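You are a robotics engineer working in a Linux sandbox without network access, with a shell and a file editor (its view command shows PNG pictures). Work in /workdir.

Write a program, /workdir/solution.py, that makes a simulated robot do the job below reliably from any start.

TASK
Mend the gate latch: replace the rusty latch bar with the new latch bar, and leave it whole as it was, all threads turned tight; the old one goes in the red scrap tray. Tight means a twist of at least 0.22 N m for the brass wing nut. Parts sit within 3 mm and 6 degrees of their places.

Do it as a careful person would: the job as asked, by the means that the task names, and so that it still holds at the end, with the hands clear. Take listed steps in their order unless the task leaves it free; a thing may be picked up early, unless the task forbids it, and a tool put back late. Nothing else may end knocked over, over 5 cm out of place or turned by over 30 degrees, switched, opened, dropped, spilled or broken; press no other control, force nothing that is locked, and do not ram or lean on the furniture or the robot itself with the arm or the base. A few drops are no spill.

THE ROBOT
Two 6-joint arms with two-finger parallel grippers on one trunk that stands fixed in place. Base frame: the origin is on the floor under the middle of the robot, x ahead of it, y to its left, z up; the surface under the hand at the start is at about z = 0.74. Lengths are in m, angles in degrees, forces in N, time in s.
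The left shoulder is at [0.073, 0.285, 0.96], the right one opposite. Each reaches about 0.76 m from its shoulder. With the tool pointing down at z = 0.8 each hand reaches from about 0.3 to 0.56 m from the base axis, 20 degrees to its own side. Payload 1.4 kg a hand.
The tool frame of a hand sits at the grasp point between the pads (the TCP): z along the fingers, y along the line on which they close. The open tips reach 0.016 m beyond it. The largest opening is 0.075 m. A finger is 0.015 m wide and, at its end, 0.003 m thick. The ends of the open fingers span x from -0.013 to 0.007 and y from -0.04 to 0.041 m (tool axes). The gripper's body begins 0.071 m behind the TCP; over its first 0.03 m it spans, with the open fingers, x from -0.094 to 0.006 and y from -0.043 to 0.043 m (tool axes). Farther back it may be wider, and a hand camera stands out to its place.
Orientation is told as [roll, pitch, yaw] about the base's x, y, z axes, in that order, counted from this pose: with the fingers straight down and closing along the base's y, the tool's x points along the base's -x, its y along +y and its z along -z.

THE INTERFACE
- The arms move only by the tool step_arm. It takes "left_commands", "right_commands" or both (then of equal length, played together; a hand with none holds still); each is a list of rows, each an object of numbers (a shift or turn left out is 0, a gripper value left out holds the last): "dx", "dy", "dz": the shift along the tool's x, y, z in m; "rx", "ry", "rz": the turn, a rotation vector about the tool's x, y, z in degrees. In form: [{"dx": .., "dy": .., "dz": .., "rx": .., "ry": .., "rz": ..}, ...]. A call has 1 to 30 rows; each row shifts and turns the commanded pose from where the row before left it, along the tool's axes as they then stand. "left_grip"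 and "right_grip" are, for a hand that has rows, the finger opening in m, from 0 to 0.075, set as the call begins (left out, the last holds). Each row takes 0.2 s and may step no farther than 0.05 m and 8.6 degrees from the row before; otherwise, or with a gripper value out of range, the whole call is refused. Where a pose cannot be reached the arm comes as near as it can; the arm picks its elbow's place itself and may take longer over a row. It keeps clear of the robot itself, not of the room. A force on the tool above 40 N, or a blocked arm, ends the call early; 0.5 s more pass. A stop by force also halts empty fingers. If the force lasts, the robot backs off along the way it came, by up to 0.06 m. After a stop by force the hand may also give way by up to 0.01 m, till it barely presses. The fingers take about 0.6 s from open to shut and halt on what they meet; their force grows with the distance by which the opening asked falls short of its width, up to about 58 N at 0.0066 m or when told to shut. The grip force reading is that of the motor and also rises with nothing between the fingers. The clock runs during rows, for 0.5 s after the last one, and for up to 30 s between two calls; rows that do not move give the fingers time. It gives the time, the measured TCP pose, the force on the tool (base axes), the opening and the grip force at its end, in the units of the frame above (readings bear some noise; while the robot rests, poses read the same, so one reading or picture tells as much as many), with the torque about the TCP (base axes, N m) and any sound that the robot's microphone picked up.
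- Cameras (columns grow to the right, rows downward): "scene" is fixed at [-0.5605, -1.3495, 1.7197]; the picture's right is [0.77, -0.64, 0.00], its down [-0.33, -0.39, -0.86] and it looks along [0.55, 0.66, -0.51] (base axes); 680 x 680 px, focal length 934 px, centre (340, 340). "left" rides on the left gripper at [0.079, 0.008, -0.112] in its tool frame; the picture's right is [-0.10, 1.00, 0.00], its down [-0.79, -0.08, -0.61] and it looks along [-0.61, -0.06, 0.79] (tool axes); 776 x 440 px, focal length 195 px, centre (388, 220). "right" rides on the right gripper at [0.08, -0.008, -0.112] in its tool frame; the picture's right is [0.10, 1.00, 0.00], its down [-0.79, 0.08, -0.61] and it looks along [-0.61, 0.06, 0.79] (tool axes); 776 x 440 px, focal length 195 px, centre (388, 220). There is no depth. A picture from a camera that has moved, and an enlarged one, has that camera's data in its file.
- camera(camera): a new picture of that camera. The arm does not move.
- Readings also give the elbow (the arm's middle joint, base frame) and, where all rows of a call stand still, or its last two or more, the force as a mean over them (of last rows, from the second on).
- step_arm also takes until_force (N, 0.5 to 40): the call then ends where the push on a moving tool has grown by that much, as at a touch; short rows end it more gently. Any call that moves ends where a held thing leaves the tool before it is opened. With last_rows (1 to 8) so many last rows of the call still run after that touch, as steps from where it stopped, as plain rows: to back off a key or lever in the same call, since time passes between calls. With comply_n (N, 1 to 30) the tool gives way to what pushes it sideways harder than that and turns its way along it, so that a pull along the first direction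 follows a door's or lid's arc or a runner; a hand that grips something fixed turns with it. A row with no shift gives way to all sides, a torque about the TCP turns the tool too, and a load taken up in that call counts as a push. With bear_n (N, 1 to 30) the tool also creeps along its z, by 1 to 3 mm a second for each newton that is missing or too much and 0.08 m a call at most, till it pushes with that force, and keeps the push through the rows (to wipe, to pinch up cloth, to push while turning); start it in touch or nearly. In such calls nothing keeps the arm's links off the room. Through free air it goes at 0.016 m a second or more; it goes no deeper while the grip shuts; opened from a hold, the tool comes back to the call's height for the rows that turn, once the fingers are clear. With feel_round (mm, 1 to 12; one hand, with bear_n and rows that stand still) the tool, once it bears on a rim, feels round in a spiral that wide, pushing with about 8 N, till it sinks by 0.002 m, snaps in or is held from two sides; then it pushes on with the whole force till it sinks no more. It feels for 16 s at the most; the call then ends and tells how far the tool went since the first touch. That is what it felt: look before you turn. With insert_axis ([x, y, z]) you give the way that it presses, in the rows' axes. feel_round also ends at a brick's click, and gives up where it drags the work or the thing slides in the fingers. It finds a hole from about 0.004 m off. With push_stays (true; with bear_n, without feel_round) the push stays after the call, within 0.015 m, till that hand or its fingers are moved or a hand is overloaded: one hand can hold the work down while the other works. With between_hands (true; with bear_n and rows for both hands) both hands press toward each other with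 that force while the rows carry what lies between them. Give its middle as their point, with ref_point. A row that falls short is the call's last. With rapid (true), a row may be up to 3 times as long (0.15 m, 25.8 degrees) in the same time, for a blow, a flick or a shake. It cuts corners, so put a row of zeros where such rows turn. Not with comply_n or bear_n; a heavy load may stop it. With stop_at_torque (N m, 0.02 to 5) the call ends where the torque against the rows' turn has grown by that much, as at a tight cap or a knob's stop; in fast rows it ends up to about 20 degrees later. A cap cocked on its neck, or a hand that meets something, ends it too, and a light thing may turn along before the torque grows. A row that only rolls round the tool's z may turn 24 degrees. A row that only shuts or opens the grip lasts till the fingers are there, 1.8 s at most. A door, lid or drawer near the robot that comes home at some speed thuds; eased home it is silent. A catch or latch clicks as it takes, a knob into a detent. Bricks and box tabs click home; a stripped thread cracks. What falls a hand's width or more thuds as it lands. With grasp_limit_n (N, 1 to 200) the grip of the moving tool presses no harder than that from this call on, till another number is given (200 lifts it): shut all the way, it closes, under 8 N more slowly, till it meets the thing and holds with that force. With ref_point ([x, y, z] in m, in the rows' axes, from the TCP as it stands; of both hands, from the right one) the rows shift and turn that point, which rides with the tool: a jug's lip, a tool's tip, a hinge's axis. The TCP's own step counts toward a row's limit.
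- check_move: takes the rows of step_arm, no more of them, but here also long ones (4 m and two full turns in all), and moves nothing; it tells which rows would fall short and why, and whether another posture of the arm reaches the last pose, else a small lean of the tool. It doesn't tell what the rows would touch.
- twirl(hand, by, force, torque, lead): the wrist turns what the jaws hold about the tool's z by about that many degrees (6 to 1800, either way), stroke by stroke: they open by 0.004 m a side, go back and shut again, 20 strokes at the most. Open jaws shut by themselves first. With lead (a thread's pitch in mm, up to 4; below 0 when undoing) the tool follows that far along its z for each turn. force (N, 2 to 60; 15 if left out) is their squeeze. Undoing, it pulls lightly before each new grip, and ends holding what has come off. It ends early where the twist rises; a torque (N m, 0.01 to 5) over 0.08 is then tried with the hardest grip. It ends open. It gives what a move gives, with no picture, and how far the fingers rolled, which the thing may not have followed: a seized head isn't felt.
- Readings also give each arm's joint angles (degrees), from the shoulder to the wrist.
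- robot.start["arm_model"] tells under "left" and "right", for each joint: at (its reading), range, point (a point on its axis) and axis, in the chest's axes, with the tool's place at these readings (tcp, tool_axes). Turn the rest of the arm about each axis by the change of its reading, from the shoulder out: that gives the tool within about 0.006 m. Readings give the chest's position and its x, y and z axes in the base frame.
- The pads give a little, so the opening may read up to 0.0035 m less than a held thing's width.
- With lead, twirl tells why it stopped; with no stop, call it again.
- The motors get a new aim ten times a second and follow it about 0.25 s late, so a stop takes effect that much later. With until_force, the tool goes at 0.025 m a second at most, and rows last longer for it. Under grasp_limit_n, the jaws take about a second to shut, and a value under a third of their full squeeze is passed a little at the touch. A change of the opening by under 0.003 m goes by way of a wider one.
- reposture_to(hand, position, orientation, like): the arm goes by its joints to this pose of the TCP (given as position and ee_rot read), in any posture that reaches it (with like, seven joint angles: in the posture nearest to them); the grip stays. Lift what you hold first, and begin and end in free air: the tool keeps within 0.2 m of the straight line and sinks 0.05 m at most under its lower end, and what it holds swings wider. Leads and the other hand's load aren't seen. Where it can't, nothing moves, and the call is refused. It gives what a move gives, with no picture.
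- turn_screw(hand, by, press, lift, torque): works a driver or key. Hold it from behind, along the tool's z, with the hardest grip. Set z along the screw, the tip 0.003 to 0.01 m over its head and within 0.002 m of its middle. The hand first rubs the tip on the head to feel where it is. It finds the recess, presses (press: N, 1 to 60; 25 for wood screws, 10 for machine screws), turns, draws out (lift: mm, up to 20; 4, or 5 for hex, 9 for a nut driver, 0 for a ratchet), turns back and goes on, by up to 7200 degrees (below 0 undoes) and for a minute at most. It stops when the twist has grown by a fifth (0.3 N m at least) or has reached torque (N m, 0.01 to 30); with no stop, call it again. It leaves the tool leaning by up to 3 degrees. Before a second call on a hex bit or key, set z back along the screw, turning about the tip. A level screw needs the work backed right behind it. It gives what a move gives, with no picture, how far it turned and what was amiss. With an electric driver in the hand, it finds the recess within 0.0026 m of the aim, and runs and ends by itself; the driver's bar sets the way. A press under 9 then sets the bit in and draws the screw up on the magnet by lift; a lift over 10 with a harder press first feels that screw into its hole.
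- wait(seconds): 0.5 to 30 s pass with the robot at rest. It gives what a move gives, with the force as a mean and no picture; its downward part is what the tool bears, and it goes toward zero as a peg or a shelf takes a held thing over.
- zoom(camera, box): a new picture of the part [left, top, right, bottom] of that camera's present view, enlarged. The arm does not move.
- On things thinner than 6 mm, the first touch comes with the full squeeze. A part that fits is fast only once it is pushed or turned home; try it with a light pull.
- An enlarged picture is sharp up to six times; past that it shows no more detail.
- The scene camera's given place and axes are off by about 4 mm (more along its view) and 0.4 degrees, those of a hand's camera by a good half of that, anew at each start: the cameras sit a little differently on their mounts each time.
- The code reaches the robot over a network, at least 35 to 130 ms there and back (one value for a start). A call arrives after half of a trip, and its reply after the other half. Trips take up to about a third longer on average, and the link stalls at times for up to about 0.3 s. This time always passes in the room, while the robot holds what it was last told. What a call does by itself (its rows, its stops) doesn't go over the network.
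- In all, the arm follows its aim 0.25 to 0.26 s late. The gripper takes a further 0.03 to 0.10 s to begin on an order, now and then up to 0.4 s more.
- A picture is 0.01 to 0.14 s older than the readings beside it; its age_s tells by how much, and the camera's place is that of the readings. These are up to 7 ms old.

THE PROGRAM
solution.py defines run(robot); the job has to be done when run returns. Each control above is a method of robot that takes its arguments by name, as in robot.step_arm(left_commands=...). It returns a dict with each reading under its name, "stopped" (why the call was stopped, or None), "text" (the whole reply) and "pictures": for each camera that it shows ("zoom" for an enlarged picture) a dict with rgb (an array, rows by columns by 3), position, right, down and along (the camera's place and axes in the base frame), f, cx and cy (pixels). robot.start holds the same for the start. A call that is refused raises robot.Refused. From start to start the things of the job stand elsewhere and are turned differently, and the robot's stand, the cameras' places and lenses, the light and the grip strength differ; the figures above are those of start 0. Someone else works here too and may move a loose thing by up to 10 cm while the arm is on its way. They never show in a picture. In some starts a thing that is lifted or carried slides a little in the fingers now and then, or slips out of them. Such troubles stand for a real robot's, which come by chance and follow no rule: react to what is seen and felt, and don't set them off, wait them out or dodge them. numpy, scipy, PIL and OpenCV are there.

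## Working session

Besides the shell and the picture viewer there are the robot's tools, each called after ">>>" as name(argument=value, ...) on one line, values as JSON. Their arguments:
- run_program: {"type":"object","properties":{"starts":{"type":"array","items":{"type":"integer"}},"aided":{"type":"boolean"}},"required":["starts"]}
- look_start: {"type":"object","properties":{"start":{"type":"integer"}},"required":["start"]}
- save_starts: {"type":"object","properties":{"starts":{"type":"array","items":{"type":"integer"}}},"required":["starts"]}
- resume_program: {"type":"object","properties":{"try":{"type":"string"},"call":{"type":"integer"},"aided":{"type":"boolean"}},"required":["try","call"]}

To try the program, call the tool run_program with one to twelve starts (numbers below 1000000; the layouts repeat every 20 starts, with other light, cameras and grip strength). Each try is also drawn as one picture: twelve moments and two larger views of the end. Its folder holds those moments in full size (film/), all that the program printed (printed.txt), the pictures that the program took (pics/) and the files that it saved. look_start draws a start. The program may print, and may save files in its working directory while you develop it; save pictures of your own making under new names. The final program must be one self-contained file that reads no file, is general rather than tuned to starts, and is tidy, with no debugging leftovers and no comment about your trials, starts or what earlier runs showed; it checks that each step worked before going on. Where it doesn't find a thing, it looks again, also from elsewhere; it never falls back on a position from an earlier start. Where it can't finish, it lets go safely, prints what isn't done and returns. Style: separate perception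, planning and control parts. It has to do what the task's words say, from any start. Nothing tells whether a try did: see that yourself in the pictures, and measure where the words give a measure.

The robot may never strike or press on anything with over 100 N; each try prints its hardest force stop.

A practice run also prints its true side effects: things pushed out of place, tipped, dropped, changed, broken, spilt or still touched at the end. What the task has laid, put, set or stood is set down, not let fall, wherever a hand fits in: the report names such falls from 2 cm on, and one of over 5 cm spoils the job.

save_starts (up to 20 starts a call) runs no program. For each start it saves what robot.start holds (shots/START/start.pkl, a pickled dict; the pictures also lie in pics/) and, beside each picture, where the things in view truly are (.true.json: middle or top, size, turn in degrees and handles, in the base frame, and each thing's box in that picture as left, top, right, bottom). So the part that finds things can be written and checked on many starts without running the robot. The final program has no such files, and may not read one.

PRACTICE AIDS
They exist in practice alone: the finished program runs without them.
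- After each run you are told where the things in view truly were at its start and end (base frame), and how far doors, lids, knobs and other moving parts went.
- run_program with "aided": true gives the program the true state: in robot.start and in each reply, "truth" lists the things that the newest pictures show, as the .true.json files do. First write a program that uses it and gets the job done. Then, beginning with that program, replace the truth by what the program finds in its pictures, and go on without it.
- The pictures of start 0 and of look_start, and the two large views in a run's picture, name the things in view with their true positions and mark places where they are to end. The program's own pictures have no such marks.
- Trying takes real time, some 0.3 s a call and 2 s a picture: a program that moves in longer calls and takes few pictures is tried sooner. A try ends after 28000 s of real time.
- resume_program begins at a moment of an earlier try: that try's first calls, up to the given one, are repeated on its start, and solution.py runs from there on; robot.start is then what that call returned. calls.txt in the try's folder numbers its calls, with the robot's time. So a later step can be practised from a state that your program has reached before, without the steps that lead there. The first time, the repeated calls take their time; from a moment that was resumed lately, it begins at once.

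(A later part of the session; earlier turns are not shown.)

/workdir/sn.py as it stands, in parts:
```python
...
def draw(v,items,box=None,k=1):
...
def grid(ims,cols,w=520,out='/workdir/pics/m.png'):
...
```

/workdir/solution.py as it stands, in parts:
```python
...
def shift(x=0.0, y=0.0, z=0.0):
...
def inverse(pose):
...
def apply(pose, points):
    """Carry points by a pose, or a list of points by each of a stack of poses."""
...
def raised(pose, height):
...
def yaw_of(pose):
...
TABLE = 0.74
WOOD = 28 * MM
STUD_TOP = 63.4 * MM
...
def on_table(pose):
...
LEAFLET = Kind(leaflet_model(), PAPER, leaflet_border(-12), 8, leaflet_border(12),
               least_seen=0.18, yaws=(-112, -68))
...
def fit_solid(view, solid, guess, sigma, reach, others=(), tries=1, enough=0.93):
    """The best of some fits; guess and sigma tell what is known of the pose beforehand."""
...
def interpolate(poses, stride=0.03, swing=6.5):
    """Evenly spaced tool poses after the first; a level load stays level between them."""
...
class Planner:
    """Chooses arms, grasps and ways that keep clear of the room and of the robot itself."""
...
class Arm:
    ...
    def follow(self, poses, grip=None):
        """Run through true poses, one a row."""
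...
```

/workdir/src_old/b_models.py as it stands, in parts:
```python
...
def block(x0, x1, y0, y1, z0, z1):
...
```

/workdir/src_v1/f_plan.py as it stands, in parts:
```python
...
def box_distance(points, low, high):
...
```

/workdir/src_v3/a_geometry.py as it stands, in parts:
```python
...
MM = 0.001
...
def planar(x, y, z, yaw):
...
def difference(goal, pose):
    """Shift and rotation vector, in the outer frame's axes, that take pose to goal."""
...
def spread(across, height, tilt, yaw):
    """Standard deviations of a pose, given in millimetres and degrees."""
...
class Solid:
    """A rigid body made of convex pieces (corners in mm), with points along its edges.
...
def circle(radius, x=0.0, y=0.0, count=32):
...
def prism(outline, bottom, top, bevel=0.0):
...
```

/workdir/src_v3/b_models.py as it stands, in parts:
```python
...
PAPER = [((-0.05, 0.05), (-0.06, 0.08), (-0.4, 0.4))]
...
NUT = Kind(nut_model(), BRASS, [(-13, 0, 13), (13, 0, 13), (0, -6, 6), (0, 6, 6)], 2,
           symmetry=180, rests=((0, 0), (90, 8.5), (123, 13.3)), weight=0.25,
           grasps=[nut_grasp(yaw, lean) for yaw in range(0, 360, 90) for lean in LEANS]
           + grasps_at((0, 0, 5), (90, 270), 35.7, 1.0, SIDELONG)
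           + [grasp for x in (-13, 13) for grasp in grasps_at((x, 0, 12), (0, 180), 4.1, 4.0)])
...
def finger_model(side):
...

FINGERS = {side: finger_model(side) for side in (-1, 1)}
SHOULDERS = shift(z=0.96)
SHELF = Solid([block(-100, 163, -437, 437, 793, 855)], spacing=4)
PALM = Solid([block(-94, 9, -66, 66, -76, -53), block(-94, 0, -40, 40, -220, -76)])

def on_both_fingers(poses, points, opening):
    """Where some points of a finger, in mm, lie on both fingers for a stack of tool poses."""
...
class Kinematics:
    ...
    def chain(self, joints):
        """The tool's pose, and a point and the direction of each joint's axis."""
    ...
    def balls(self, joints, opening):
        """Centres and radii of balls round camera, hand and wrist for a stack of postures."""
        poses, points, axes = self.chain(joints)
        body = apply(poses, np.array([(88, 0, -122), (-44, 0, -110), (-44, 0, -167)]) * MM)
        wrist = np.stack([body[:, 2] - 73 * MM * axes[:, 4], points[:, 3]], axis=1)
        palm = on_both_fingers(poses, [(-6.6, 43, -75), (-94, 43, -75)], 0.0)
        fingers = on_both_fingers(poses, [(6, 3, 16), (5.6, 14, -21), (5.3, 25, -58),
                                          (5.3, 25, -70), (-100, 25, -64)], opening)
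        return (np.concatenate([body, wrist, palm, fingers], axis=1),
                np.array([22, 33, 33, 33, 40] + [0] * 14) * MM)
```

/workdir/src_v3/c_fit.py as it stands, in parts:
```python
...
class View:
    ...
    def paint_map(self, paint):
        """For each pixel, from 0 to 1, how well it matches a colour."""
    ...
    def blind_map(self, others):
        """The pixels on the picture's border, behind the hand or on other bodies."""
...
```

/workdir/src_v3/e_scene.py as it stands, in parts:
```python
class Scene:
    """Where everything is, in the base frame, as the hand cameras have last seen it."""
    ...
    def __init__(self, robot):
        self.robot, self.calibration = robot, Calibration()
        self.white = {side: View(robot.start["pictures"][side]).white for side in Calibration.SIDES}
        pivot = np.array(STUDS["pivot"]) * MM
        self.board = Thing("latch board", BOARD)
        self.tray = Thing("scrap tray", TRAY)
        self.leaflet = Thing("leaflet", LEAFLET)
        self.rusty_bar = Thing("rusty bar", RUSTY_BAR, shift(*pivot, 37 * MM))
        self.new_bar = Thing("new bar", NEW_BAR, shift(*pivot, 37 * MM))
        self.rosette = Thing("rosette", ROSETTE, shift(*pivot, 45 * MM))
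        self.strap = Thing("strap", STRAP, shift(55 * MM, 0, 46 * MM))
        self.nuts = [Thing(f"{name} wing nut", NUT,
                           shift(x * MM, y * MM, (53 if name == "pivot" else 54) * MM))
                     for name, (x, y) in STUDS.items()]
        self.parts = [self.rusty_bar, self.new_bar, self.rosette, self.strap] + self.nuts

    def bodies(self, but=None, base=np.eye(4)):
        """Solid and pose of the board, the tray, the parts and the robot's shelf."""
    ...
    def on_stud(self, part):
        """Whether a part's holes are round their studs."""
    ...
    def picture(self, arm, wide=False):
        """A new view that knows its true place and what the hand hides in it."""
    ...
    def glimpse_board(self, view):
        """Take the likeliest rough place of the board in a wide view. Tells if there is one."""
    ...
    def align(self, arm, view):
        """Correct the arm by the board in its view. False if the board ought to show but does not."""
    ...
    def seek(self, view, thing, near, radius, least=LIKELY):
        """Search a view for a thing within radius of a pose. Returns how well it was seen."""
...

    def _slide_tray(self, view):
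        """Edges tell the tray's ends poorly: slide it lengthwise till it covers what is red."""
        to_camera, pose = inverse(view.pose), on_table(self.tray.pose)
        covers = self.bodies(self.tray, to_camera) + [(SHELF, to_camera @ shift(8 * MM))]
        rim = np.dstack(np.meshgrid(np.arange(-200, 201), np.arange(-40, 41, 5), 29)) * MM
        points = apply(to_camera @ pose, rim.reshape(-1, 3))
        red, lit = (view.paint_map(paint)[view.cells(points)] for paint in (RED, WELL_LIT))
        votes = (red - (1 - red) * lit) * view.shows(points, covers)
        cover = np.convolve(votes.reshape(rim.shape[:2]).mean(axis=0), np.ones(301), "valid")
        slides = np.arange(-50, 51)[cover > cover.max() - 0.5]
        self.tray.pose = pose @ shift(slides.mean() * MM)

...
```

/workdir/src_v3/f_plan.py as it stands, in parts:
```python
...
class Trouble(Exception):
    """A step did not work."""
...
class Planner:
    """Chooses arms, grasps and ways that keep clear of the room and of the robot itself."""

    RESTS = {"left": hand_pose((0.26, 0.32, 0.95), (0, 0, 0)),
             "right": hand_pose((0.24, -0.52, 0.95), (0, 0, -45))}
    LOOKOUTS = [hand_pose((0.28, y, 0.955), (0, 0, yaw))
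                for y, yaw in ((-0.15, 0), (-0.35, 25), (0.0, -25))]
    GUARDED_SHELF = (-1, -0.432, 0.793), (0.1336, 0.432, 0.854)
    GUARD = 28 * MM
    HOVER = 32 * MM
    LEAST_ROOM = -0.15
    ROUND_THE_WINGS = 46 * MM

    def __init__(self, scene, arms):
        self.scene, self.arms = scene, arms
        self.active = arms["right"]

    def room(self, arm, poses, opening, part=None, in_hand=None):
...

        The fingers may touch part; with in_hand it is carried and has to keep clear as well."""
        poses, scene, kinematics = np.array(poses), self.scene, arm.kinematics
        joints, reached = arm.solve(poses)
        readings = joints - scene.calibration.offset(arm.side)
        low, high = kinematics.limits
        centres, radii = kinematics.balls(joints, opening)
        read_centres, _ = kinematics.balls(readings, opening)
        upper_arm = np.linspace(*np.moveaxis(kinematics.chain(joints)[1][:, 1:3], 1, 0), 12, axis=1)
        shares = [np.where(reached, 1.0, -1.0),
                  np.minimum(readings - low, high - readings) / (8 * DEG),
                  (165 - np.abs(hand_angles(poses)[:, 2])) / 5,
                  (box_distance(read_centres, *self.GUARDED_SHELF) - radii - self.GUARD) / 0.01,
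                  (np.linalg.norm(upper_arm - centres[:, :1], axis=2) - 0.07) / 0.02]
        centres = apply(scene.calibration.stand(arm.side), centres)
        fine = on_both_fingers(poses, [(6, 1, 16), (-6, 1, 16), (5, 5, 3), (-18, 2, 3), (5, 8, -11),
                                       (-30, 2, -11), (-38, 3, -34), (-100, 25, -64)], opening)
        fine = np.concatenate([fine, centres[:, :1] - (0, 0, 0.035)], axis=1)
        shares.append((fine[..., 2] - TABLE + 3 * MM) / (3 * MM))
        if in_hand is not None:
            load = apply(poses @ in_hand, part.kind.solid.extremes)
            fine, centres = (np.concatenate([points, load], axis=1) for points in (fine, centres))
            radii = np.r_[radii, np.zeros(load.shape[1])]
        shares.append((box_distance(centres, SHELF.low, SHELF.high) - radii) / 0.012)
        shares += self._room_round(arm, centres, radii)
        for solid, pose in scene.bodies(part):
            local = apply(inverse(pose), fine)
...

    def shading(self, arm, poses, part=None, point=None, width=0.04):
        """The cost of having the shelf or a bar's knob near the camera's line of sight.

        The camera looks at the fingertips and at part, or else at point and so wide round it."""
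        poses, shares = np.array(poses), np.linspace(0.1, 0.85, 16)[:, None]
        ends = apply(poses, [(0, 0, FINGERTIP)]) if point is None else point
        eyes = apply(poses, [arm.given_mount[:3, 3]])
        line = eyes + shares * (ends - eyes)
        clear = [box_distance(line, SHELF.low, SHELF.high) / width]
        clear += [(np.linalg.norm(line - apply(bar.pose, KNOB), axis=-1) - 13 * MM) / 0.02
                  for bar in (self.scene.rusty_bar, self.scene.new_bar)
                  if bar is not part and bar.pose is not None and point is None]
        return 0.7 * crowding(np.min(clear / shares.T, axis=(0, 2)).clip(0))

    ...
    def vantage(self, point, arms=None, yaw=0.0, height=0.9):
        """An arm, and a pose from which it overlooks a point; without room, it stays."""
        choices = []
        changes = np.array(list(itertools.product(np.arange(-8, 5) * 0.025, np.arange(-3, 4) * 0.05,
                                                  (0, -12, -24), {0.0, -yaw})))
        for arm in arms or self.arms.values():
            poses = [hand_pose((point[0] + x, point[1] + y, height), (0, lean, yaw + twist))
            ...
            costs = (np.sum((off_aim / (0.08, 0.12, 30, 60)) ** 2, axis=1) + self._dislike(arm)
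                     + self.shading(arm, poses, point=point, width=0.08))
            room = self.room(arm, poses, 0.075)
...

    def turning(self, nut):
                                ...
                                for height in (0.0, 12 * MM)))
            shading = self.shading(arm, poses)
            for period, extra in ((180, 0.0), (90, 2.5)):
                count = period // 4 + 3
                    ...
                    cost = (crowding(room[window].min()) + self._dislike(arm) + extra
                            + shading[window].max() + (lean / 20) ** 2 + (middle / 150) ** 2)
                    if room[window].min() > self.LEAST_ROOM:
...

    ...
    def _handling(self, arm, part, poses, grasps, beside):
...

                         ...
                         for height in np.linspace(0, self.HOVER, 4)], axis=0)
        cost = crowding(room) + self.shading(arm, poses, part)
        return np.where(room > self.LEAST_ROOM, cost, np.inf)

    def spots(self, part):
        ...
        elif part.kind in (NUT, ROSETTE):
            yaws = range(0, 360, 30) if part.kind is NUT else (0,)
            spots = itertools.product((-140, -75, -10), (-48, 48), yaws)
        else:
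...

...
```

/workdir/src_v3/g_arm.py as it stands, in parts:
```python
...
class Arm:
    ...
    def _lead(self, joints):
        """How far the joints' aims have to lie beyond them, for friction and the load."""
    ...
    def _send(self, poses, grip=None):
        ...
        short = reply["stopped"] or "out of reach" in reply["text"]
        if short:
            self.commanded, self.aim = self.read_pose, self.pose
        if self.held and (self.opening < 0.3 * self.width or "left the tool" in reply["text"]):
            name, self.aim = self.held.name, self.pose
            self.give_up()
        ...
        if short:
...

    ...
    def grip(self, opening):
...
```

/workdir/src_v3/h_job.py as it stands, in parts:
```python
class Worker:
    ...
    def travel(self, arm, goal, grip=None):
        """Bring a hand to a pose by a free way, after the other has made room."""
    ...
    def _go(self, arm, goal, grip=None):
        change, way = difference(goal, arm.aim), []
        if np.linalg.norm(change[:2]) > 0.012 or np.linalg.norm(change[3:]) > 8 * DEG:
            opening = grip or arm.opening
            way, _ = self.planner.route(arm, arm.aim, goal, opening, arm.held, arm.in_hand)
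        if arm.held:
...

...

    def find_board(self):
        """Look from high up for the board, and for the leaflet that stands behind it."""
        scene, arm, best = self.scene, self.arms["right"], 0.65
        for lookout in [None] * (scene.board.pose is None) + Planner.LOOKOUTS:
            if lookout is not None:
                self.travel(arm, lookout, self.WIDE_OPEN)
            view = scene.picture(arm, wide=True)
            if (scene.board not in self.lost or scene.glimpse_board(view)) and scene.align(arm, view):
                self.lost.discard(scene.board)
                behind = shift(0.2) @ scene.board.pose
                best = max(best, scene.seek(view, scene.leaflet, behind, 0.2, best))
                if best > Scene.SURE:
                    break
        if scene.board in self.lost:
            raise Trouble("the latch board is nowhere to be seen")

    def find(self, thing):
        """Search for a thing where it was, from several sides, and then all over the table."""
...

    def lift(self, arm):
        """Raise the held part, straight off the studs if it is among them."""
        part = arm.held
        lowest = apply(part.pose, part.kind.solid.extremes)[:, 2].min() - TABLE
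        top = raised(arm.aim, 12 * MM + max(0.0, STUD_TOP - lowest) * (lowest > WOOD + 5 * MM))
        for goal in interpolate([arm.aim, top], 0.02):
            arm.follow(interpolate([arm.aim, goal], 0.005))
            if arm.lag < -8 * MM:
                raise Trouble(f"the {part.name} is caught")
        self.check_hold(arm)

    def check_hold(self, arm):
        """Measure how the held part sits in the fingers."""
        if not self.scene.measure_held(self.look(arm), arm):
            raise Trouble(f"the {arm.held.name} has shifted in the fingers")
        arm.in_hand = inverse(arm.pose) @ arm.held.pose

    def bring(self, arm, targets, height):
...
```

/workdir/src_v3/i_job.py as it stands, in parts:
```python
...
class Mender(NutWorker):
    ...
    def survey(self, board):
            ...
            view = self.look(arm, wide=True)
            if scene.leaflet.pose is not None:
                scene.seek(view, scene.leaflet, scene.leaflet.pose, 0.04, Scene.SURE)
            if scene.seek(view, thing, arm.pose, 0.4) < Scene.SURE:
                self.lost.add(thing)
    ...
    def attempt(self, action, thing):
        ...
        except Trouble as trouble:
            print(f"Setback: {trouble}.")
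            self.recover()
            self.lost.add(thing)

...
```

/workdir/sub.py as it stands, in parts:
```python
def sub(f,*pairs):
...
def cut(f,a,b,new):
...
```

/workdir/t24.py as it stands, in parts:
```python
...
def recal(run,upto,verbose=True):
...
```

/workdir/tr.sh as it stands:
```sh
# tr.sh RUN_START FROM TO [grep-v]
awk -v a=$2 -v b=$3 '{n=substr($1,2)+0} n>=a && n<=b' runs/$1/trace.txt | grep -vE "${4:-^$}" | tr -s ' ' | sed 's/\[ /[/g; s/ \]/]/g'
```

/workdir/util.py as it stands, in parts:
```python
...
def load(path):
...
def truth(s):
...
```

```bash
cd /workdir && for s in 40 41 44 45 49 50 51 53 56 57 58; do echo "== $s"; awk '/== fasten far/{f=1} f' runs/012_start$s/trace.txt | grep -E "(measure|seek) (new bar|rosette|strap)" | tr -s ' ' | cut -c1-150; done
```

```text
== 40
[757 1070s] measure new bar True [(0.84, 149)] [-0.8 -0.1 0.1 0. -0.4] err[ 0.9 -0. 0.5] yaw-0.1 tilt0
[759 1072s] measure rosette True [(0.73, 128)] [ 0.4 0.5 -0.1 0.8 0.2] err[ 1.5 -0.1 -0.1] yaw0.6 tilt0
[761 1074s] measure strap False [(0.61, 111)] [-0. 0.2 0.4 0.2 0.5] err[0.3 0.5 0.4] yaw-0.2 tilt0
[766 1078s] seek strap 0.73 [(0.73, 100), (0.34, 137), (0.0, 143)] [-0.1 -0.1 0. 7.6 0.9] err[-0.5 0.3 -0. ] yaw0.3 tilt0
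[767 1078s] seek strap 0.0 [(0.54, 146), (0.48, 152), (0.4, 169)] [-0.1 -0.1 0. 7.6 0.9] err[-0.4 0.3 -0. ] yaw0.3 tilt0
[769 1084s] seek strap 0.76 [(0.76, 98), (0.73, 98), (0.66, 101)] [-0.2 0.3 1.3 1.8 0.5] err[0.4 0.6 1.3] yaw-0.2 tilt0
[770 1084s] seek strap 0.0 [(0.45, 173), (0.41, 173), (0.39, 99)] [-0.2 0.3 1.3 1.8 0.5] err[0.4 0.6 1.3] yaw-0.2 tilt0
[772 1091s] seek strap 0.0 [(0.48, 138), (0.0, 116), (0.0, 57)] [-0.2 0.3 1.3 1.8 0.5] err[0.4 0.5 1.3] yaw-0.2 tilt0
[773 1091s] seek strap 0.0 [(0.36, 88), (0.0, 141), (0.0, 115)] [-0.2 0.3 1.3 1.8 0.5] err[0.3 0.5 1.3] yaw-0.2 tilt0
== 41
[816 1218s] measure new bar True [(0.79, 147)] [ 0.4 0.1 -0. 0.3 0. ] err[ 0.6 0.7 -0.1] yaw-0.1 tilt0
[818 1220s] measure rosette True [(0.71, 130)] [-0.7 0.4 -0.1 0.5 -0.3] err[ 0.7 1.1 -0.1] yaw-0.5 tilt0
[820 1223s] measure strap True [(0.71, 113)] [-0.8 0.3 0.6 0.3 0.3] err[0.9 0.8 0.6] yaw0.2 tilt0
== 44
[729 1082s] measure new bar True [(0.9, 144)] [-0.6 0.7 -0.4 0.1 -0.1] err[-0.2 -0.1 0.2] yaw-0.1 tilt0
[731 1084s] measure rosette True [(0.85, 139)] [-0.3 0.6 -0.1 0.9 -0.1] err[ 0. -0.5 -0.1] yaw-0.1 tilt0
[733 1086s] measure strap True [(0.79, 111)] [-0.1 -0.9 0.4 0.8 0.4] err[-0.4 -0.2 0.4] yaw0.4 tilt0
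== 45
[930 1180s] measure new bar True [(0.78, 147)] [-0. 0. 0.1 0.3 -0.1] err[-0.2 -0.9 -0.1] yaw-0.2 tilt0
[932 1182s] measure rosette True [(0.74, 126)] [ 0.1 1. -0.8 0.7 0.2] err[-0.5 -1.2 -0.8] yaw0.1 tilt0
[934 1184s] measure strap True [(0.74, 107)] [-0.1 -0.5 0.1 0.2 0.4] err[-1. -1. 0.1] yaw0.3 tilt0
== 49
[976 1270s] measure new bar True [(0.88, 144)] [-0.3 0.7 -0.2 0.2 -0.2] err[-1. -1.1 0.4] yaw-0.4 tilt0
[978 1272s] measure rosette True [(0.73, 133)] [ 0.2 0.7 -2.5 1.3 -1.2] err[ 0.7 -2. -2.5] yaw-1.3 tilt0
[980 1275s] measure strap True [(0.76, 119)] [-0.9 -0.1 0.5 0.3 0.1] err[-1.4 -1.9 0.5] yaw0.0 tilt0
== 50
[952 1259s] measure new bar True [(0.84, 142)] [ 0. 1.1 0. 0.1 -0.2] err[-0.3 -1.1 0.5] yaw0.1 tilt0
[954 1261s] measure rosette True [(0.78, 134)] [-0.5 -0.1 0.1 0.4 -5.5] err[-1. -1.1 0.1] yaw0.8 tilt0
[956 1263s] measure strap True [(0.89, 110)] [-0.1 0.5 0.9 0.7 -0. ] err[-0. -1.1 0.9] yaw0.3 tilt0
== 51
[763 1091s] measure new bar True [(0.84, 141)] [-0. 0.6 -0.3 0.1 0.1] err[ 1.5 -0.8 0.3] yaw-0.1 tilt0
[765 1093s] measure rosette False [(0.61, 134)] [-0.2 -0.4 0.9 1.5 0. ] err[ 1. -0.6 0.9] yaw-0.1 tilt0
[770 1097s] seek rosette 0.0 [(0.47, 126), (0.4, 140), (0.37, 152)] [-0.2 -0.4 0.9 1.5 0. ] err[ 1. -0.6 0.9] yaw-0.2 tilt0
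[771 1097s] seek rosette 0.0 [(0.46, 164), (0.39, 164), (0.38, 135)] [-0.2 -0.4 0.9 1.5 0. ] err[ 1. -0.6 0.9] yaw-0.2 tilt0
[773 1102s] seek rosette 0.72 [(0.72, 126), (0.0, 84), (0.0, 45)] [ 0.9 -0.2 3.2 1. 0.8] err[ 1.8 -1.3 3.2] yaw0.6 tilt0
[774 1102s] seek rosette 0.0 [(0.49, 164), (0.46, 142), (0.0, 46)] [ 0.9 -0.2 3.2 1. 0.8] err[ 1.8 -1.3 3.2] yaw0.6 tilt0
[776 1107s] seek rosette 0.78 [(0.78, 115), (0.78, 115), (0.78, 114)] [ 1. 0.7 0. 13.1 -0.6] err[ 2.1 -0.4 -0.1] yaw-0.8 tilt0
[777 1107s] seek rosette 0.92 [(0.92, 102), (0.51, 155), (0.45, 154)] [ 1.9 0.7 0. 16.3 2. ] err[ 2.4 -0.8 -0.2] yaw1.8 tilt0
[779 1112s] measure strap True [(0.71, 104)] [ 0.5 -0.6 0. 0.6 -0.1] err[ 1.9 -1. 0. ] yaw-0.3 tilt0
== 53
[847 1235s] measure new bar True [(0.87, 147)] [-0.6 0.9 -0.3 0.1 -0. ] err[ 1.4 -1.7 0.3] yaw-0.1 tilt0
[849 1238s] measure rosette True [(0.76, 137)] [-0. 0.2 0.4 0.5 -0.6] err[ 0.1 -1.4 0.4] yaw-0.7 tilt0
[851 1240s] measure strap True [(0.77, 103)] [ 0.1 -0.1 0.3 0.2 0. ] err[ 1. -2.4 0.3] yaw-0.1 tilt0
== 56
[906 1217s] measure new bar True [(0.91, 142)] [-0.6 -0.4 -0.3 0.1 -0.3] err[-1.4 -0.8 0.3] yaw-0.5 tilt0
[908 1220s] measure rosette True [(0.83, 133)] [-0.4 0.7 -0.9 0.9 -0.3] err[-1.1 -0.4 -0.9] yaw-0.5 tilt0
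[910 1222s] measure strap True [(0.78, 109)] [ 0.1 -0.2 0.2 0.6 0.1] err[-1.8 -1.3 0.2] yaw-0.1 tilt0
== 57
[801 1131s] measure new bar True [(0.88, 144)] [-0.4 0.8 -0.2 0.2 -0.6] err[ 0.1 -0.3 0.4] yaw0.4 tilt0
[803 1133s] measure rosette True [(0.76, 139)] [0.4 0.6 0.1 1. 0.6] err[ 0.3 -0.1 0.1] yaw0.5 tilt0
[805 1136s] measure strap True [(0.71, 106)] [-0.5 0.3 0.3 0.3 0.5] err[-0.2 -0.4 0.3] yaw-0.5 tilt0
== 58
[739 1056s] measure new bar True [(0.84, 151)] [-0. -0.5 -0.2 0.1 -0. ] err[ 1.1 -0.3 0.4] yaw0.1 tilt0
[741 1058s] measure rosette True [(0.81, 131)] [-0. 0.7 0. 0.7 -0.1] err[1.3 0.1 0. ] yaw-0.0 tilt0
[743 1060s] measure strap True [(0.72, 101)] [0.6 0.4 0.6 0.2 0. ] err[0.5 0.1 0.6] yaw0.1 tilt0
```

```bash
cd /workdir && sh tr.sh 012_start49 675 683 align | cut -c1-190; echo; sh tr.sh 012_start53 358 384 "align|--" | cut -c1-190; echo; for x in "41 384 390" "44 335 341" "57 371 377"; do set -- $x; sh tr.sh 012_start$1 $2 $3 "align|--|arm " | cut -c1-170; done
```

```text
[675 886s] measure pivot wing nut True [(0.94, 129)] [-0.1 -0.1 -0.3 1. 88.8] err[0.8 -1.1 0.1] yaw-0.6 tilt0
[675 886s] == fasten near wing nut
[675 886s] turning right 8 90 33 129 c2.7
[675 886s] -- grab near wing nut 
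[675 886s] transfer right [-0.4 8.5 128.8] [0. 8. -42.] c1.8
[676 888s] arm r 6 at [286.5 -113.7 818.6 -0.6 8.4 128.8] off [0.1 0.9 0.1 0.2 -0.1 0.] o32.4 F [-0.5 -0.3 1.5] T-0.03
[677 888s] measure near wing nut True [(0.86, 123)] [-65.3 78.3 -27.3 0.4 30.6] err[0. -0.8 -0.9] yaw0.3 tilt0
[678 890s] arm r 5 at [291.5 -109.2 795.8 -2.3 8.3 128.9] off [5.6 5.5 9.2 0.9 -1.6 -0.1] o32.4 F [-1.4 0. 7.8] T-0.10
[678 890s] TROUBLE the near wing nut is not between the fingers
[678 890s] -- recover
[678 890s] -- let_go right
[679 891s] arm r 1 at [291.6 -108.8 796.5 -2.4 8.4 129.] off [0.3 0.1 0.7 -0. -0.1 -0.] o32.4 F [-0.3 -0.8 -0.8] T-0.04
[680 892s] arm r 1 at [295.1 -105.1 798.9 -3.1 8.4 128.8] off [3.8 3.8 3.1 0.5 -0.7 -0.1] o44.5 F [1.5 1. -0.6] T-0.02
[681 893s] arm r 4 at [291.4 -109.7 828.5 -2.1 8.6 129.] off [0.1 -0.7 0.7 -0.3 -0. -0.] o44.5 F [-0.5 -0.7 -1.] T-0.04
[681 893s] == find near wing nut
[682 896s] arm r 13 at [285.5 -115.5 898.7 -0.1 0.4 -0.1] off [-0.5 -0.7 -1.3 -0.1 0.4 -0.1] o74.9 F [1.8 0.4 -0.2] T0.02
[683 896s] seek near wing nut 0.91 [(0.91, 123), (0.9, 122), (0.9, 122)] [-64.7 79.8 -28.6 1.7 30.2] err[1.3 -1.2 -2.2] yaw-0.0 tilt0
[683 896s] == fasten near wing nut
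[683 896s] turning right 8 90 33 129 c2.7
[683 896s] -- grab near wing nut 
[683 896s] transfer right [1.7 7.7 -50.8] [0. 8. -42.] c2.4

[358 568s] arm l 5 at [426.1 -114.3 807.8 -0.3 -24.6 -17.] off [-0.7 -0. 1.3 -0.4 0. 0.] o37.0 F [0.4 0.1 1.4] T0.00
[359 568s] measure rusty bar True [(0.93, 230)] [0.2 0.9 -0.4 0.4 -0.1] err[1.8 -2.3 0.2] yaw-0.2 tilt0
[360 570s] arm l 1 at [426.4 -113.4 804.7 0.1 -24.1 -17.2] off [-1. 1.1 -1.4 0.2 0.2 0.1] o37.0 F [-2. 3.6 -0.2] T-0.03
[361 570s] arm l 1 at [428.1 -115.8 809.4 -0.1 -24.5 -17.1] off [0.8 -1.3 3.3 -0.2 -0.1 0.] o37.0 F [0.3 0.8 0.] T-0.02
[362 571s] arm l 1 at [427.8 -115.2 807.2 -0.1 -24.5 -17.2] off [0.5 -0.7 1. -0.1 -0.1 -0.] o37.0 F [0. -1.7 -0.2] T0.01
[363 572s] arm l 1 at [427.7 -114.8 805.9 0. -24.4 -17.2] off [0.4 -0.3 -0.2 -0. -0.1 0.] o21.4 F [2.6 -2.8 0.3] T-0.02
[364 574s] arm l 4 at [427.6 -114.3 822.4 0.5 -24.2 -17.4] off [0.3 0.2 -3.2 0.4 0. -0.] o21.4 F [6.4 -9. -5.] T-0.03
[365 575s] arm l 4 at [425.8 -111.1 836. 0.9 -23.6 -17.6] off [-1.5 3.4 -9. 0.9 0.5 -0.] o21.4 F [0.3 -0.5 -5.4] T0.06
[365 575s] TROUBLE the rusty bar is caught
[365 575s] transfer None
[365 575s] TROUBLE there is no room to put the rusty bar down
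[366 576s] arm l 2 at [426.6 -111. 834.8 0.7 -23.7 -17.4] off [-0.7 3.5 -7.1 0.8 0.5 0.] o21.4 F [2.4 -3.4 -4.2] T-0.01
[367 577s] arm l 1 at [426.1 -110.6 833.4 0.8 -23.6 -17.5] off [-1.2 3.9 -6.6 0.9 0.5 0.1] o21.4 F [1. 0. -3.6] T0.01
[368 578s] arm l 1 at [425.9 -109.8 830. 1. -23.5 -17.5] off [-1.4 4.7 -8. 1.1 0.6 0.1] o21.4 F [-3.9 6.3 -5.7] T0.03
[369 579s] arm l 1 at [426.2 -110. 830.1 1. -23.6 -17.5] off [-1.1 4.5 -5.8 1.1 0.5 0.1] o21.4 F [-5.9 8.2 -4.1] T-0.01
[370 580s] arm l 1 at [426.2 -110.6 830.9 1. -23.6 -17.5] off [-1.2 3.9 -3. 1. 0.5 0.] o21.4 F [-2.8 4. -3.6] T0.02
[371 581s] arm l 1 at [427. -112. 829.9 0.8 -24. -17.4] off [-0.3 2.5 -2. 0.7 0.2 0.1] o21.4 F [0.3 0. -1.9] T0.02
[372 582s] arm l 1 at [426.7 -112.4 829.5 0.8 -24. -17.5] off [-0.6 2.1 -0.4 0.7 0.1 -0.] o21.4 F [0. 0.5 -0.9] T0.02
[373 582s] arm l 1 at [426.9 -112.3 828.5 0.8 -24.1 -17.5] off [-0.4 2.2 0.5 0.7 0.1 0.] o21.4 F [0.5 -2.6 -0.4] T0.08
[374 583s] arm l 1 at [427.2 -112.3 827.8 0.8 -24.2 -17.5] off [-0.2 2.2 1.9 0.7 -0. 0.] o21.4 F [2.7 -4.3 0.6] T0.09
[375 584s] arm l 1 at [427.4 -112.5 826.8 0.8 -24.2 -17.5] off [0.1 1.9 2.9 0.7 -0. -0.] o21.4 F [1.7 -2.9 1.1] T0.09
[376 585s] arm l 1 at [426. -109.6 824.4 1.6 -23.5 -18.2] off [-1.4 3. -2.4 1. 0.4 -0.3] o21.4 F [-1.9 0.6 -1.1] T0.00
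[377 586s] arm l 1 at [426.8 -110.8 825.4 1.4 -23.7 -17.9] off [-0.6 1.7 -1.4 0.7 0.3 -0.2] o33.4 F [-0.3 1.4 0.4] T-0.04
[378 587s] arm l 4 at [427.6 -112.8 859.8 1. -24.3 -17.7] off [0.3 -0.3 1. 0.2 -0.1 -0.1] o33.4 F [1.1 -0.8 -1.4] T-0.02
[378 587s] == find rusty bar
[379 589s] arm l 4 at [381.7 -78.7 898.4 0.4 -11.8 -0.3] off [-0.7 0.2 -1.6 0.4 0.2 -0.2] o75.0 F [4.1 -6.4 0.4] T0.00
[380 589s] seek rusty bar 0.91 [(0.91, 223), (0.91, 222), (0.67, 217)] [-5. -1.8 26. 7.5 -1.7] err[1. -2.2 0.4] yaw0.3 tilt8
[380 589s] == scrap rusty bar
[381 594s] arm l 10 at [434.9 170. 899.1 0.2 0.1 0.3] off [-1.1 1.9 -0.9 0.2 0.1 0.3] o75.0 F [-3. -0.1 -1.2] T-0.01
[382 594s] seek scrap tray 0.98 [(0.98, 124), (0.96, 114), (0.85, 120)] [438.6 166. 740. 0. 179.9] err[-1.4 1. -0.5] yaw-0.1 tilt0
[382 594s] transfer left [7.1 -20.4 -36.4] [0. -24. 59.9] c1.9
[383 601s] arm l 11 at [422.4 -111.3 852.8 6.9 -20.6 -36.5] off [-0.2 -1. 1.2 -0.2 0. -0.1] o37.0 F [-5.9 8.6 -0.5] T0.01
[384 601s] measure rusty bar True [(0.94, 226)] [-4.9 -1.8 26. 7.7 -1.7] err[1. -2.3 0.1] yaw0.4 tilt8

[385 618s] measure new bar False [(0.06, 217)] [413.4 80.2 -38.6 1.4 114.9] err[-22.8 51.1 -0.] yaw15.6 tilt0
[385 618s] TROUBLE the new bar is not where it was
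[388 621s] == find new bar
[390 624s] seek new bar 0.93 [(0.93, 161), (0.93, 161), (0.79, 153)] [419.7 111.3 -36.4 0.1 98.9] err[0.8 1.4 1.2] yaw-0.3 tilt0
[390 624s] == fit new bar
[390 624s] transfer right [-0.1 0.1 61.7] [0. -0. -37.3] c0.4
[336 538s] measure new bar False [(0.09, 220)] [343.4 -147.1 -38.9 0.7 81.2] err[-4.1 56.4 -1.2] yaw14.3 tilt0
[336 538s] TROUBLE the new bar is not where it was
[339 542s] == find new bar
[341 544s] seek new bar 0.94 [(0.94, 128), (0.94, 128), (0.94, 127)] [375.1 -142.9 -42.6 1.7 67.3] err[0.5 -0.8 -2.1] yaw0.4 tilt0
[341 544s] == fit new bar
[341 544s] transfer right [-1.7 0.5 60.4] [0. -0. -6.9] c0.3
[372 564s] measure new bar False [(0.05, 214)] [421. -151.9 -39.3 0.5 104.9] err[-5.9 92.9 -1.9] yaw27.9 tilt0
[372 564s] TROUBLE the new bar is not where it was
[375 568s] == find new bar
[377 570s] seek new bar 0.83 [(0.83, 132), (0.66, 171), (0.56, 124)] [462.2 -160.4 -39.3 1.1 77.5] err[-0.1 -2.8 0.] yaw0.5 tilt0
[377 570s] == fit new bar
[377 570s] transfer right [-1.1 0.4 70.5] [0. -0. -7.] c0.4
```

```bash
cd /workdir && cat sub.py && python3 - <<'EOF'
from sub import *
# --- models
sub('src/b_models.py','''FINGERS = {side: finger_model(side) for side in (-1, 1)}
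''','''def finger_skin(heights):
    """Points (mm) on the front edge, the back and the rear edge of a finger."""
    levels = np.array([[(5.4, 26.2, -57.5), (-20, 16, -57.5), (-45.8, 5, -57.5)],
                       [(5.3, 7.8, -11.4), (-12, 5.4, -11.4), (-29.5, 2, -11.4)],
                       [(6.0, 1.5, 16.0), (0, 1.5, 16.0), (-6.0, 1, 16.0)]])
    return np.concatenate([[np.interp(heights, edge[:, 2], values) for values in edge.T]
                           for edge in levels.transpose(1, 0, 2)], axis=1).T


FINGERS = {side: finger_model(side) for side in (-1, 1)}
FINGER_SKIN = np.r_[finger_skin(np.linspace(16, -38.8, 11)), [(-100, 25, -64)]]
''',
'''        fingers = on_both_fingers(poses, [(6, 3, 16), (5.6, 14, -21), (5.3, 25, -58),
                                          (5.3, 25, -70), (-100, 25, -64)], opening)
        return (np.concatenate([body, wrist, palm, fingers], axis=1),
                np.array([22, 33, 33, 33, 40] + [0] * 14) * MM)''',
'''        edge = np.linspace((6, 3, 16), (5.3, 25, -58), 6)
        fingers = on_both_fingers(poses, [*edge, (5.3, 25, -70), (-100, 25, -64)], opening)
        return (np.concatenate([body, wrist, palm, fingers], axis=1),
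                np.array([22, 33, 33, 33, 40] + [0] * 20) * MM)''')
# --- planner
sub('src/f_plan.py','''    GUARD = 28 * MM
''','''    GUARD = 31 * MM
''',
'''        self.active = arms["right"]
''','''        self.active, self.mishaps = arms["right"], []
''',
'''        upper_arm = np.linspace(''','''        unguarded = box_distance(read_centres, *self.GUARDED_SHELF) - radii - self.GUARD
        upper_arm = np.linspace(''',
'''                  (box_distance(read_centres, *self.GUARDED_SHELF) - radii - self.GUARD) / 0.01,
''','''                  np.maximum(unguarded / 0.008, unguarded / 0.02),
''',
'''        fine = on_both_fingers(poses, [(6, 1, 16), (-6, 1, 16), (5, 5, 3), (-18, 2, 3), (5, 8, -11),
                                       (-30, 2, -11), (-38, 3, -34), (-100, 25, -64)], opening)
        fine = np.concatenate([fine, centres[:, :1] - (0, 0, 0.035)], axis=1)
''','''        fine = on_both_fingers(poses, FINGER_SKIN, opening)
        fine = np.concatenate([fine, centres[:, :1] - (0, 0, 0.035)], axis=1)
''',
'''    def shading(self, arm, poses, part=None, point=None, width=0.04):
''','''    def drawbacks(self, arm, poses, **sight):
        """The cost of tool poses that give a poor view, or near which things have gone wrong."""
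        poses, mishaps = np.array(poses), 0.0
        for side, pose in self.mishaps:
            gaps = difference(pose, poses) / spread(30, 80, 10, 25)
            mishaps += (side == arm.side) * np.exp(-np.sum(gaps ** 2, axis=1))
        return self._shading(arm, poses, **sight) + mishaps ** 2

    def _shading(self, arm, poses, part=None, point=None, width=0.04):
''',
'''        poses, shares = np.array(poses), np.linspace(0.1, 0.85, 16)[:, None]
''','''        shares = np.linspace(0.1, 0.85, 16)[:, None]
''',
'''self.shading(arm, poses, point=point, width=0.08)''','''self.drawbacks(arm, poses, point=point, width=0.08)''',
'''            shading = self.shading(arm, poses)
''','''            drawbacks = self.drawbacks(arm, poses)
''',
'''+ shading[window].max()''','''+ drawbacks[window].max()''',
'''self.shading(arm, poses, part)''','''self.drawbacks(arm, poses, part=part)''',
'''            yaws = range(0, 360, 30) if part.kind is NUT else (0,)
''','''            yaws = range(0, 360, 30 if part.kind is NUT else 45)
''')
# --- arm
sub('src/g_arm.py','''        if short:
            self.commanded, self.aim = self.read_pose, self.pose
''','''        if short:
            lead = 0.0 if reply["stopped"] else self._lead(self.joints)
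            self.commanded, self.aim = self.kinematics.chain(self.joints + lead)[0], self.pose
''')
# --- worker
sub('src/h_job.py','''        change, way = difference(goal, arm.aim), []
''','''        change, way = difference(goal, arm.aim), []
        if grip and grip < arm.opening - 3 * MM:
            arm.grip(grip)
''',
'''            if arm.lag < -8 * MM:
                raise Trouble(f"the {part.name} is caught")
        self.check_hold(arm)
''','''            if arm.lag < -(8 + part.kind.weight) * MM:
                break
        self.check_hold(arm)
        if self.scene.on_stud(part):
            raise Trouble(f"the {part.name} is caught on its stud")
''')
sub('src/i_job.py','''            print(f"Setback: {trouble}.")
''','''            print(f"Setback: {trouble}.")
            self.planner.mishaps.append((self.planner.active.side, self.planner.active.aim))
''')
EOF
grep -n "stopped" -A0 runs/012_start52/trace.txt | head -3; python3 - <<'EOF'
import pickle
log=pickle.load(open('/workdir/runs/012_start52/log.pkl','rb'))
print(log[23][2]['stopped'], log[381][2]['stopped'])
EOF
```

```text
def sub(f,*pairs):
    s=open(f).read()
    for a,b in zip(pairs[::2],pairs[1::2]):
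        assert s.count(a)==1,(f,s.count(a),a); s=s.replace(a,b)
    open(f,'w').write(s)
def cut(f,a,b,new):
    s=open(f).read(); i=s.index(a); j=s.index(b,i+1) if b else len(s); open(f,'w').write(s[:i]+new+s[j:])
None None
```

```bash
cd /workdir && python3 - <<'EOF'
from sub import *
cut('src/h_job.py','    def lift(self, arm):','    def check_hold','''    def lift(self, arm):
        """Raise the held part, straight off the studs if it is among them."""
        part, start = arm.held, arm.aim
        lowest = apply(part.pose, part.kind.solid.extremes)[:, 2].min() - TABLE
        top = raised(start, 12 * MM + max(0.0, STUD_TOP - lowest) * (lowest > WOOD + 5 * MM))
        for goal in interpolate([start, top], 0.02):
            arm.follow(interpolate([arm.aim, goal], 0.005))
            if arm.lag < -(8 + part.kind.weight) * MM:
                with contextlib.suppress(Trouble):
                    self.check_hold(arm)
                    if not self.scene.on_stud(part):
                        continue
                arm.follow(interpolate([arm.aim, start], 0.005))
                raise Trouble(f"the {part.name} is caught")
        self.check_hold(arm)

''')
cut('src/h_job.py','    def find_board(self):','    def find(self','''    def find_board(self):
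        """Look from high up for the board, and for the leaflet that stands behind it."""
        scene, arm = self.scene, self.arms["right"]
        for lookout in [None] * (scene.board.pose is None) + Planner.LOOKOUTS:
            if lookout is not None:
                self.travel(arm, lookout, self.WIDE_OPEN)
            view = scene.picture(arm, wide=True)
            glimpsed = scene.board not in self.lost or scene.glimpse_board(view)
            if glimpsed and scene.align(arm, view):
                self.lost.discard(scene.board)
                if scene.sight_leaflet(view) > 1:
                    break
        if scene.board in self.lost:
            raise Trouble("the latch board is nowhere to be seen")

''')
sub('src/i_job.py','''            if scene.leaflet.pose is not None:
                scene.seek(view, scene.leaflet, scene.leaflet.pose, 0.04, Scene.SURE)
''','''            scene.sight_leaflet(view)
''')
sub('src/e_scene.py','''        self.parts = [self.rusty_bar, self.new_bar, self.rosette, self.strap] + self.nuts
''','''        self.parts = [self.rusty_bar, self.new_bar, self.rosette, self.strap] + self.nuts
        self._leaflet_views, self._leaflet_places = [], []
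''',
'''    def _slide_tray(self, view):''','''    def sight_leaflet(self, view):
        """The hand hides much of the leaflet: take the place that suits all views so far best.

        Returns how many of the views bear that place out."""
        board, leaflet = self.board.pose, self.leaflet
        self._leaflet_views.append((view, inverse(board) @ view.pose))
        if self.seek(view, leaflet, shift(0.2) @ board, 0.2, 0.6):
            self._leaflet_places.append(inverse(board) @ on_table(leaflet.pose))
        if not self._leaflet_places:
            return 0
        supports = np.array([[fit_solid(each, LEAFLET.solid, inverse(camera) @ place,
                                        spread(8, 3, 0.5, 2), 12 * MM, tries=6).support
                              for each, camera in self._leaflet_views]
                             for place in self._leaflet_places])
        totals = supports.sum(axis=1)
        best = np.flatnonzero(totals > totals.max() - 0.1)[-1]
        leaflet.pose = board @ self._leaflet_places[best]
        return np.sum(supports[best] > 0.8)

    def _slide_tray(self, view):''')
EOF
sh mk.sh && cat > t40.py <<'EOF'
from t24 import *
import solution as S
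A=Scene.align
def al(sc,arm,v):
    r=A(sc,arm,v)
    if r and v.focal<300:
        F=S.fit_solid; sup=[]
        def fs(*a,**k):
            f=F(*a,**k)
            if 'tries' in k: sup.append(f.support)
            return f
        S.fit_solid=fs; n=sc.sight_leaflet(v); S.fit_solid=F
        t=truth(SEED)['gate latch leaflet']
        out.append(f"n{n} {np.round(np.r_[(sc.leaflet.pose[:2,3]-t['centre'][:2])*1e3,yaw_of(sc.leaflet.pose)-t['yaw']]).astype(int)}" if sc.leaflet.pose is not None else 'none')
        last[:]=np.round(np.reshape(sup,(-1,len(sc._leaflet_views)))*100).astype(int).tolist()
    return r
Scene.align=al
import io
for run in sys.argv[1:]:
    SEED=int(run.split('start')[1]); out=[]; last=[]
    n=[int(l.split()[0][1:]) for l in open(f'runs/{run}/trace.txt') if 'seek new bar' in l or 'TROUBLE' in l][0]
    with contextlib.redirect_stdout(io.StringIO()): recal(run,n,False)
    print(run,*out,last,flush=True)
EOF
cat p2.sh; sh p2.sh t40.py $(cd runs; ls -d 012* 010*)
```

```text
# p2.sh "script args" items... : split items over two processes
export OMP_NUM_THREADS=1 OPENBLAS_NUM_THREADS=1; c=$1; shift; A=""; B=""; i=0; for x in "$@"; do if [ $((i%2)) = 0 ]; then A="$A $x"; else B="$B $x"; fi; i=$((i+1)); done
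python3 $c $A > /tmp/a 2>&1 & python3 $c $B > /tmp/b 2>&1; wait; cat /tmp/a /tmp/b
010_start22 n1 [2 9 1] n1 [ 3  1 -1] n2 [ 4  2 -1] [[83, 77, 87], [17, 44, 25], [46, 59, 81]]
010_start25 n1 [1 6 0] n2 [1 4 0] n3 [1 4 0] [[96, 88, 99], [43, 85, 41], [31, 48, 76]]
010_start28 n1 [11 -8 -4] n2 [-1  0 -2] n3 [-1  0 -2] [[98, 93, 98], [98, 93, 98], [78, 58, 79]]
010_start30 n1 [0 8 0] n2 [1 5 0] n3 [3 7 0] [[87, 85, 94], [39, 85, 43], [87, 85, 94]]
010_start34 n1 [-10  41 -10] n1 [ -5  26 -13] n3 [ 2  4 -1] [[81, 60, 70], [38, 85, 37], [96, 84, 86]]
010_start36 n1 [ 5 -3 -5] n2 [0 7 0] n3 [0 6 0] [[91, 84, 85], [70, 72, 58], [58, 0, 79]]
012_start40 n0 [112 116 -21] n1 [117 -96   4] n3 [ 4  1 -1] n4 [1 1 0] [[74, 0, 59, 57], [49, 93, 62, 40], [84, 82, 89, 94], [84, 81, 89, 94]]
012_start44 n1 [ 4  0 -3] n2 [ 2  4 -1] n3 [ 3 -4 -1] [[92, 88, 95], [28, 92, 45], [92, 91, 87]]
012_start49 n1 [-3  6  0] n2 [-2  3  0] n3 [1 4 0] [[88, 86, 91], [20, 70, 32], [45, 37, 93]]
012_start51 n1 [5 5 2] n2 [ 6 -3  1] n3 [ 5 -4  0] [[86, 89, 91], [44, 24, 71]]
012_start53 n1 [ 2 10  1] n2 [4 3 0] n3 [4 3 0] [[98, 84, 99], [45, 81, 52], [84, 37, 84]]
012_start57 n0 [ 86 -71  17] n0 [ 83 -87  15] n3 [ 3  1 -1] n4 [1 2 1] [[71, 0, 62, 58], [89, 89, 89, 91], [90, 85, 89, 89]]
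010_start23 n1 [-1 15  1] n2 [ 5 10  0] n3 [3 6 0] [[94, 86, 90], [69, 86, 37], [95, 87, 90]]
010_start27 n0 [60 36 -2] n1 [ 72 -80  19] n1 [ 73 -78  20] n1 [ 71 -80  19] [[49, 22, 50, 68], [45, 92, 60, 56], [38, 35, 88, 22], [55, 0, 42, 86]]
010_start29 n1 [-4  6  0] n2 [-3  4  0] n3 [-3  4  0] n4 [-1  4  0] n5 [-3 -1  0] [[81, 84, 86, 85, 91], [27, 79, 52, 61, 62], [16, 42, 68, 67, 19], [20, 76, 72, 74, 18], [81, 85, 86, 86, 91]]
010_start32 n1 [-6 14  3] [[95]]
010_start35 n1 [0 9 0] n2 [1 5 0] n3 [ 2  4 -1] [[92, 89, 92], [28, 91, 53], [92, 89, 92]]
010_start39 n1 [ 4 -6 -2] n2 [ 2 -6 -1] n3 [ 3 -5 -1] [[89, 87, 96], [42, 91, 40], [65, 38, 82]]
012_start41 n1 [ 4  4 -1] n2 [ 2  4 -1] n3 [3 6 0] [[93, 89, 96], [48, 84, 1], [80, 38, 79]]
012_start45 n1 [0 6 0] n2 [ 0  4 -1] n3 [1 4 0] [[98, 90, 97], [34, 85, 36], [64, 56, 86]]
012_start50 n1 [0 5 0] n1 [1 3 0] n2 [1 4 0] [[91, 77, 94], [61, 88, 36], [39, 34, 74]]
012_start52 n1 [-5 16  3] n2 [-1 11  1] n3 [0 9 1] [[93, 88, 94], [32, 87, 34], [93, 88, 94]]
012_start56 n1 [ 1 -7 -5] n2 [-2 -1 -2] n3 [ 3  3 -1] [[89, 85, 94], [23, 78, 37], [89, 85, 94]]
012_start58 n1 [2 9 1] n2 [-1 -1  0] n3 [-2  0  0] [[90, 93, 91], [90, 94, 91], [57, 58, 80]]
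```

```bash
cd /workdir && cat > t41.py <<'EOF'
# cache the aligned wide views of each run
from t24 import *
import io,os
A=Scene.align
def al(sc,arm,v):
    r=A(sc,arm,v)
    if r and v.focal<300: v._blurred={}; out.append((v,sc.board.pose.copy()))
    return r
Scene.align=al; os.makedirs('/tmp/wv',exist_ok=True)
for run in sys.argv[1:]:
    out=[]
    n=[int(l.split()[0][1:]) for l in open(f'runs/{run}/trace.txt') if 'seek new bar' in l or 'TROUBLE' in l][0]
    with contextlib.redirect_stdout(io.StringIO()): m=recal(run,n,False)
    for v,_ in out: v._blurred={}
    pickle.dump((out,m.scene.calibration.state),open(f'/tmp/wv/{run}.pkl','wb'))
EOF
sh p2.sh t41.py $(cd runs; ls -d 012* 010*); python3 - <<'EOF'
from sn import *
ims=[]
for r,s in(('010_start27',27),):
    out,_=pickle.load(open(f'/tmp/wv/{r}.pkl','rb')); T=truth(s); P=lambda n:planar(*T[n]['centre'][:2],TABLE,T[n]['yaw'])
    for v,b in out[:4]: ims+=[draw(v,[(LEAFLET.solid,P('gate latch leaflet'))]),np.dstack([v.paint_map(PAPER)*255]*2+[v.blind_map([])*255]).astype(np.uint8)]
grid(ims,4,w=390)
EOF
```

```text
(no output)
```

View /workdir/pics/m.png

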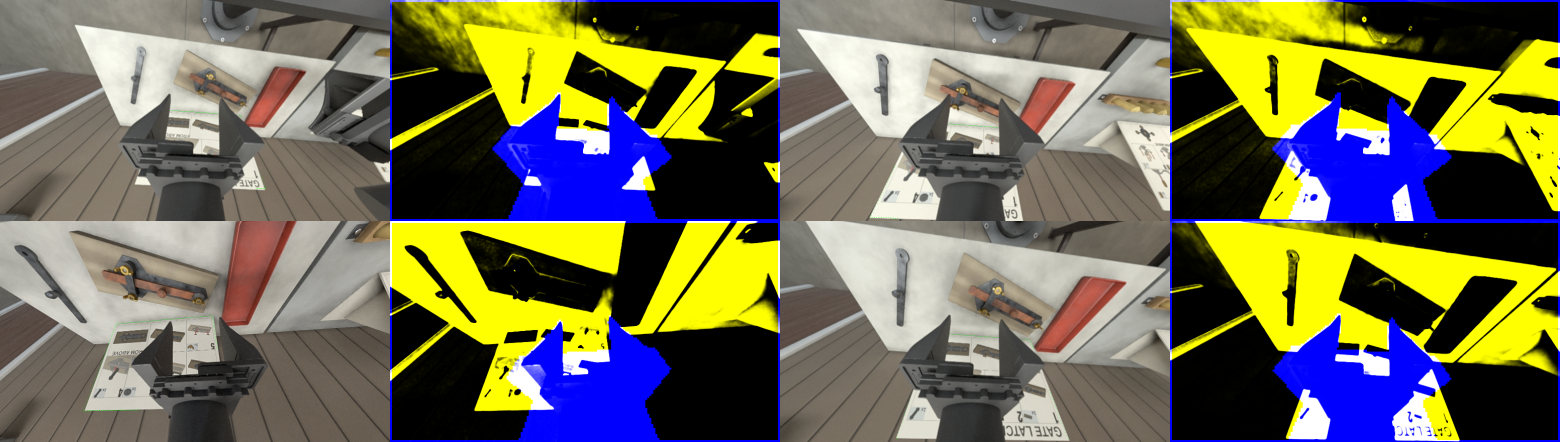

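```bash
cd /workdir && python3 - <<'EOF'
from sub import *
sub('src/b_models.py','''PALM = Solid([block(-94, 9, -66, 66, -76, -53), block(-94, 0, -40, 40, -220, -76)])''',
'''PALM = Solid([block(-94, 8, -65, 65, -66, -54), block(-94, 2, -48, 48, -79, -66),
              prism(circle(34, -44, count=12), -220, -79)])''')
EOF
sh mk.sh; python3 - <<'EOF'
from sn import *
ims=[]
for r,s,i in(('010_start27',27,1),('010_start27',27,2),('012_start52',52,1),('012_start52',52,2)):
    out,_=pickle.load(open(f'/tmp/wv/{r}.pkl','rb')); v=out[i][0]; v.blinds[2]=(PALM,)+v.blinds[2][1:]
    im=(255*(v.rgb/255)**.6); im[v.blind_map([]),2]=255; ims.append(im.astype(np.uint8)[150:,150:620])
grid(ims,2,w=600)
EOF
```

```text
(no output)
```

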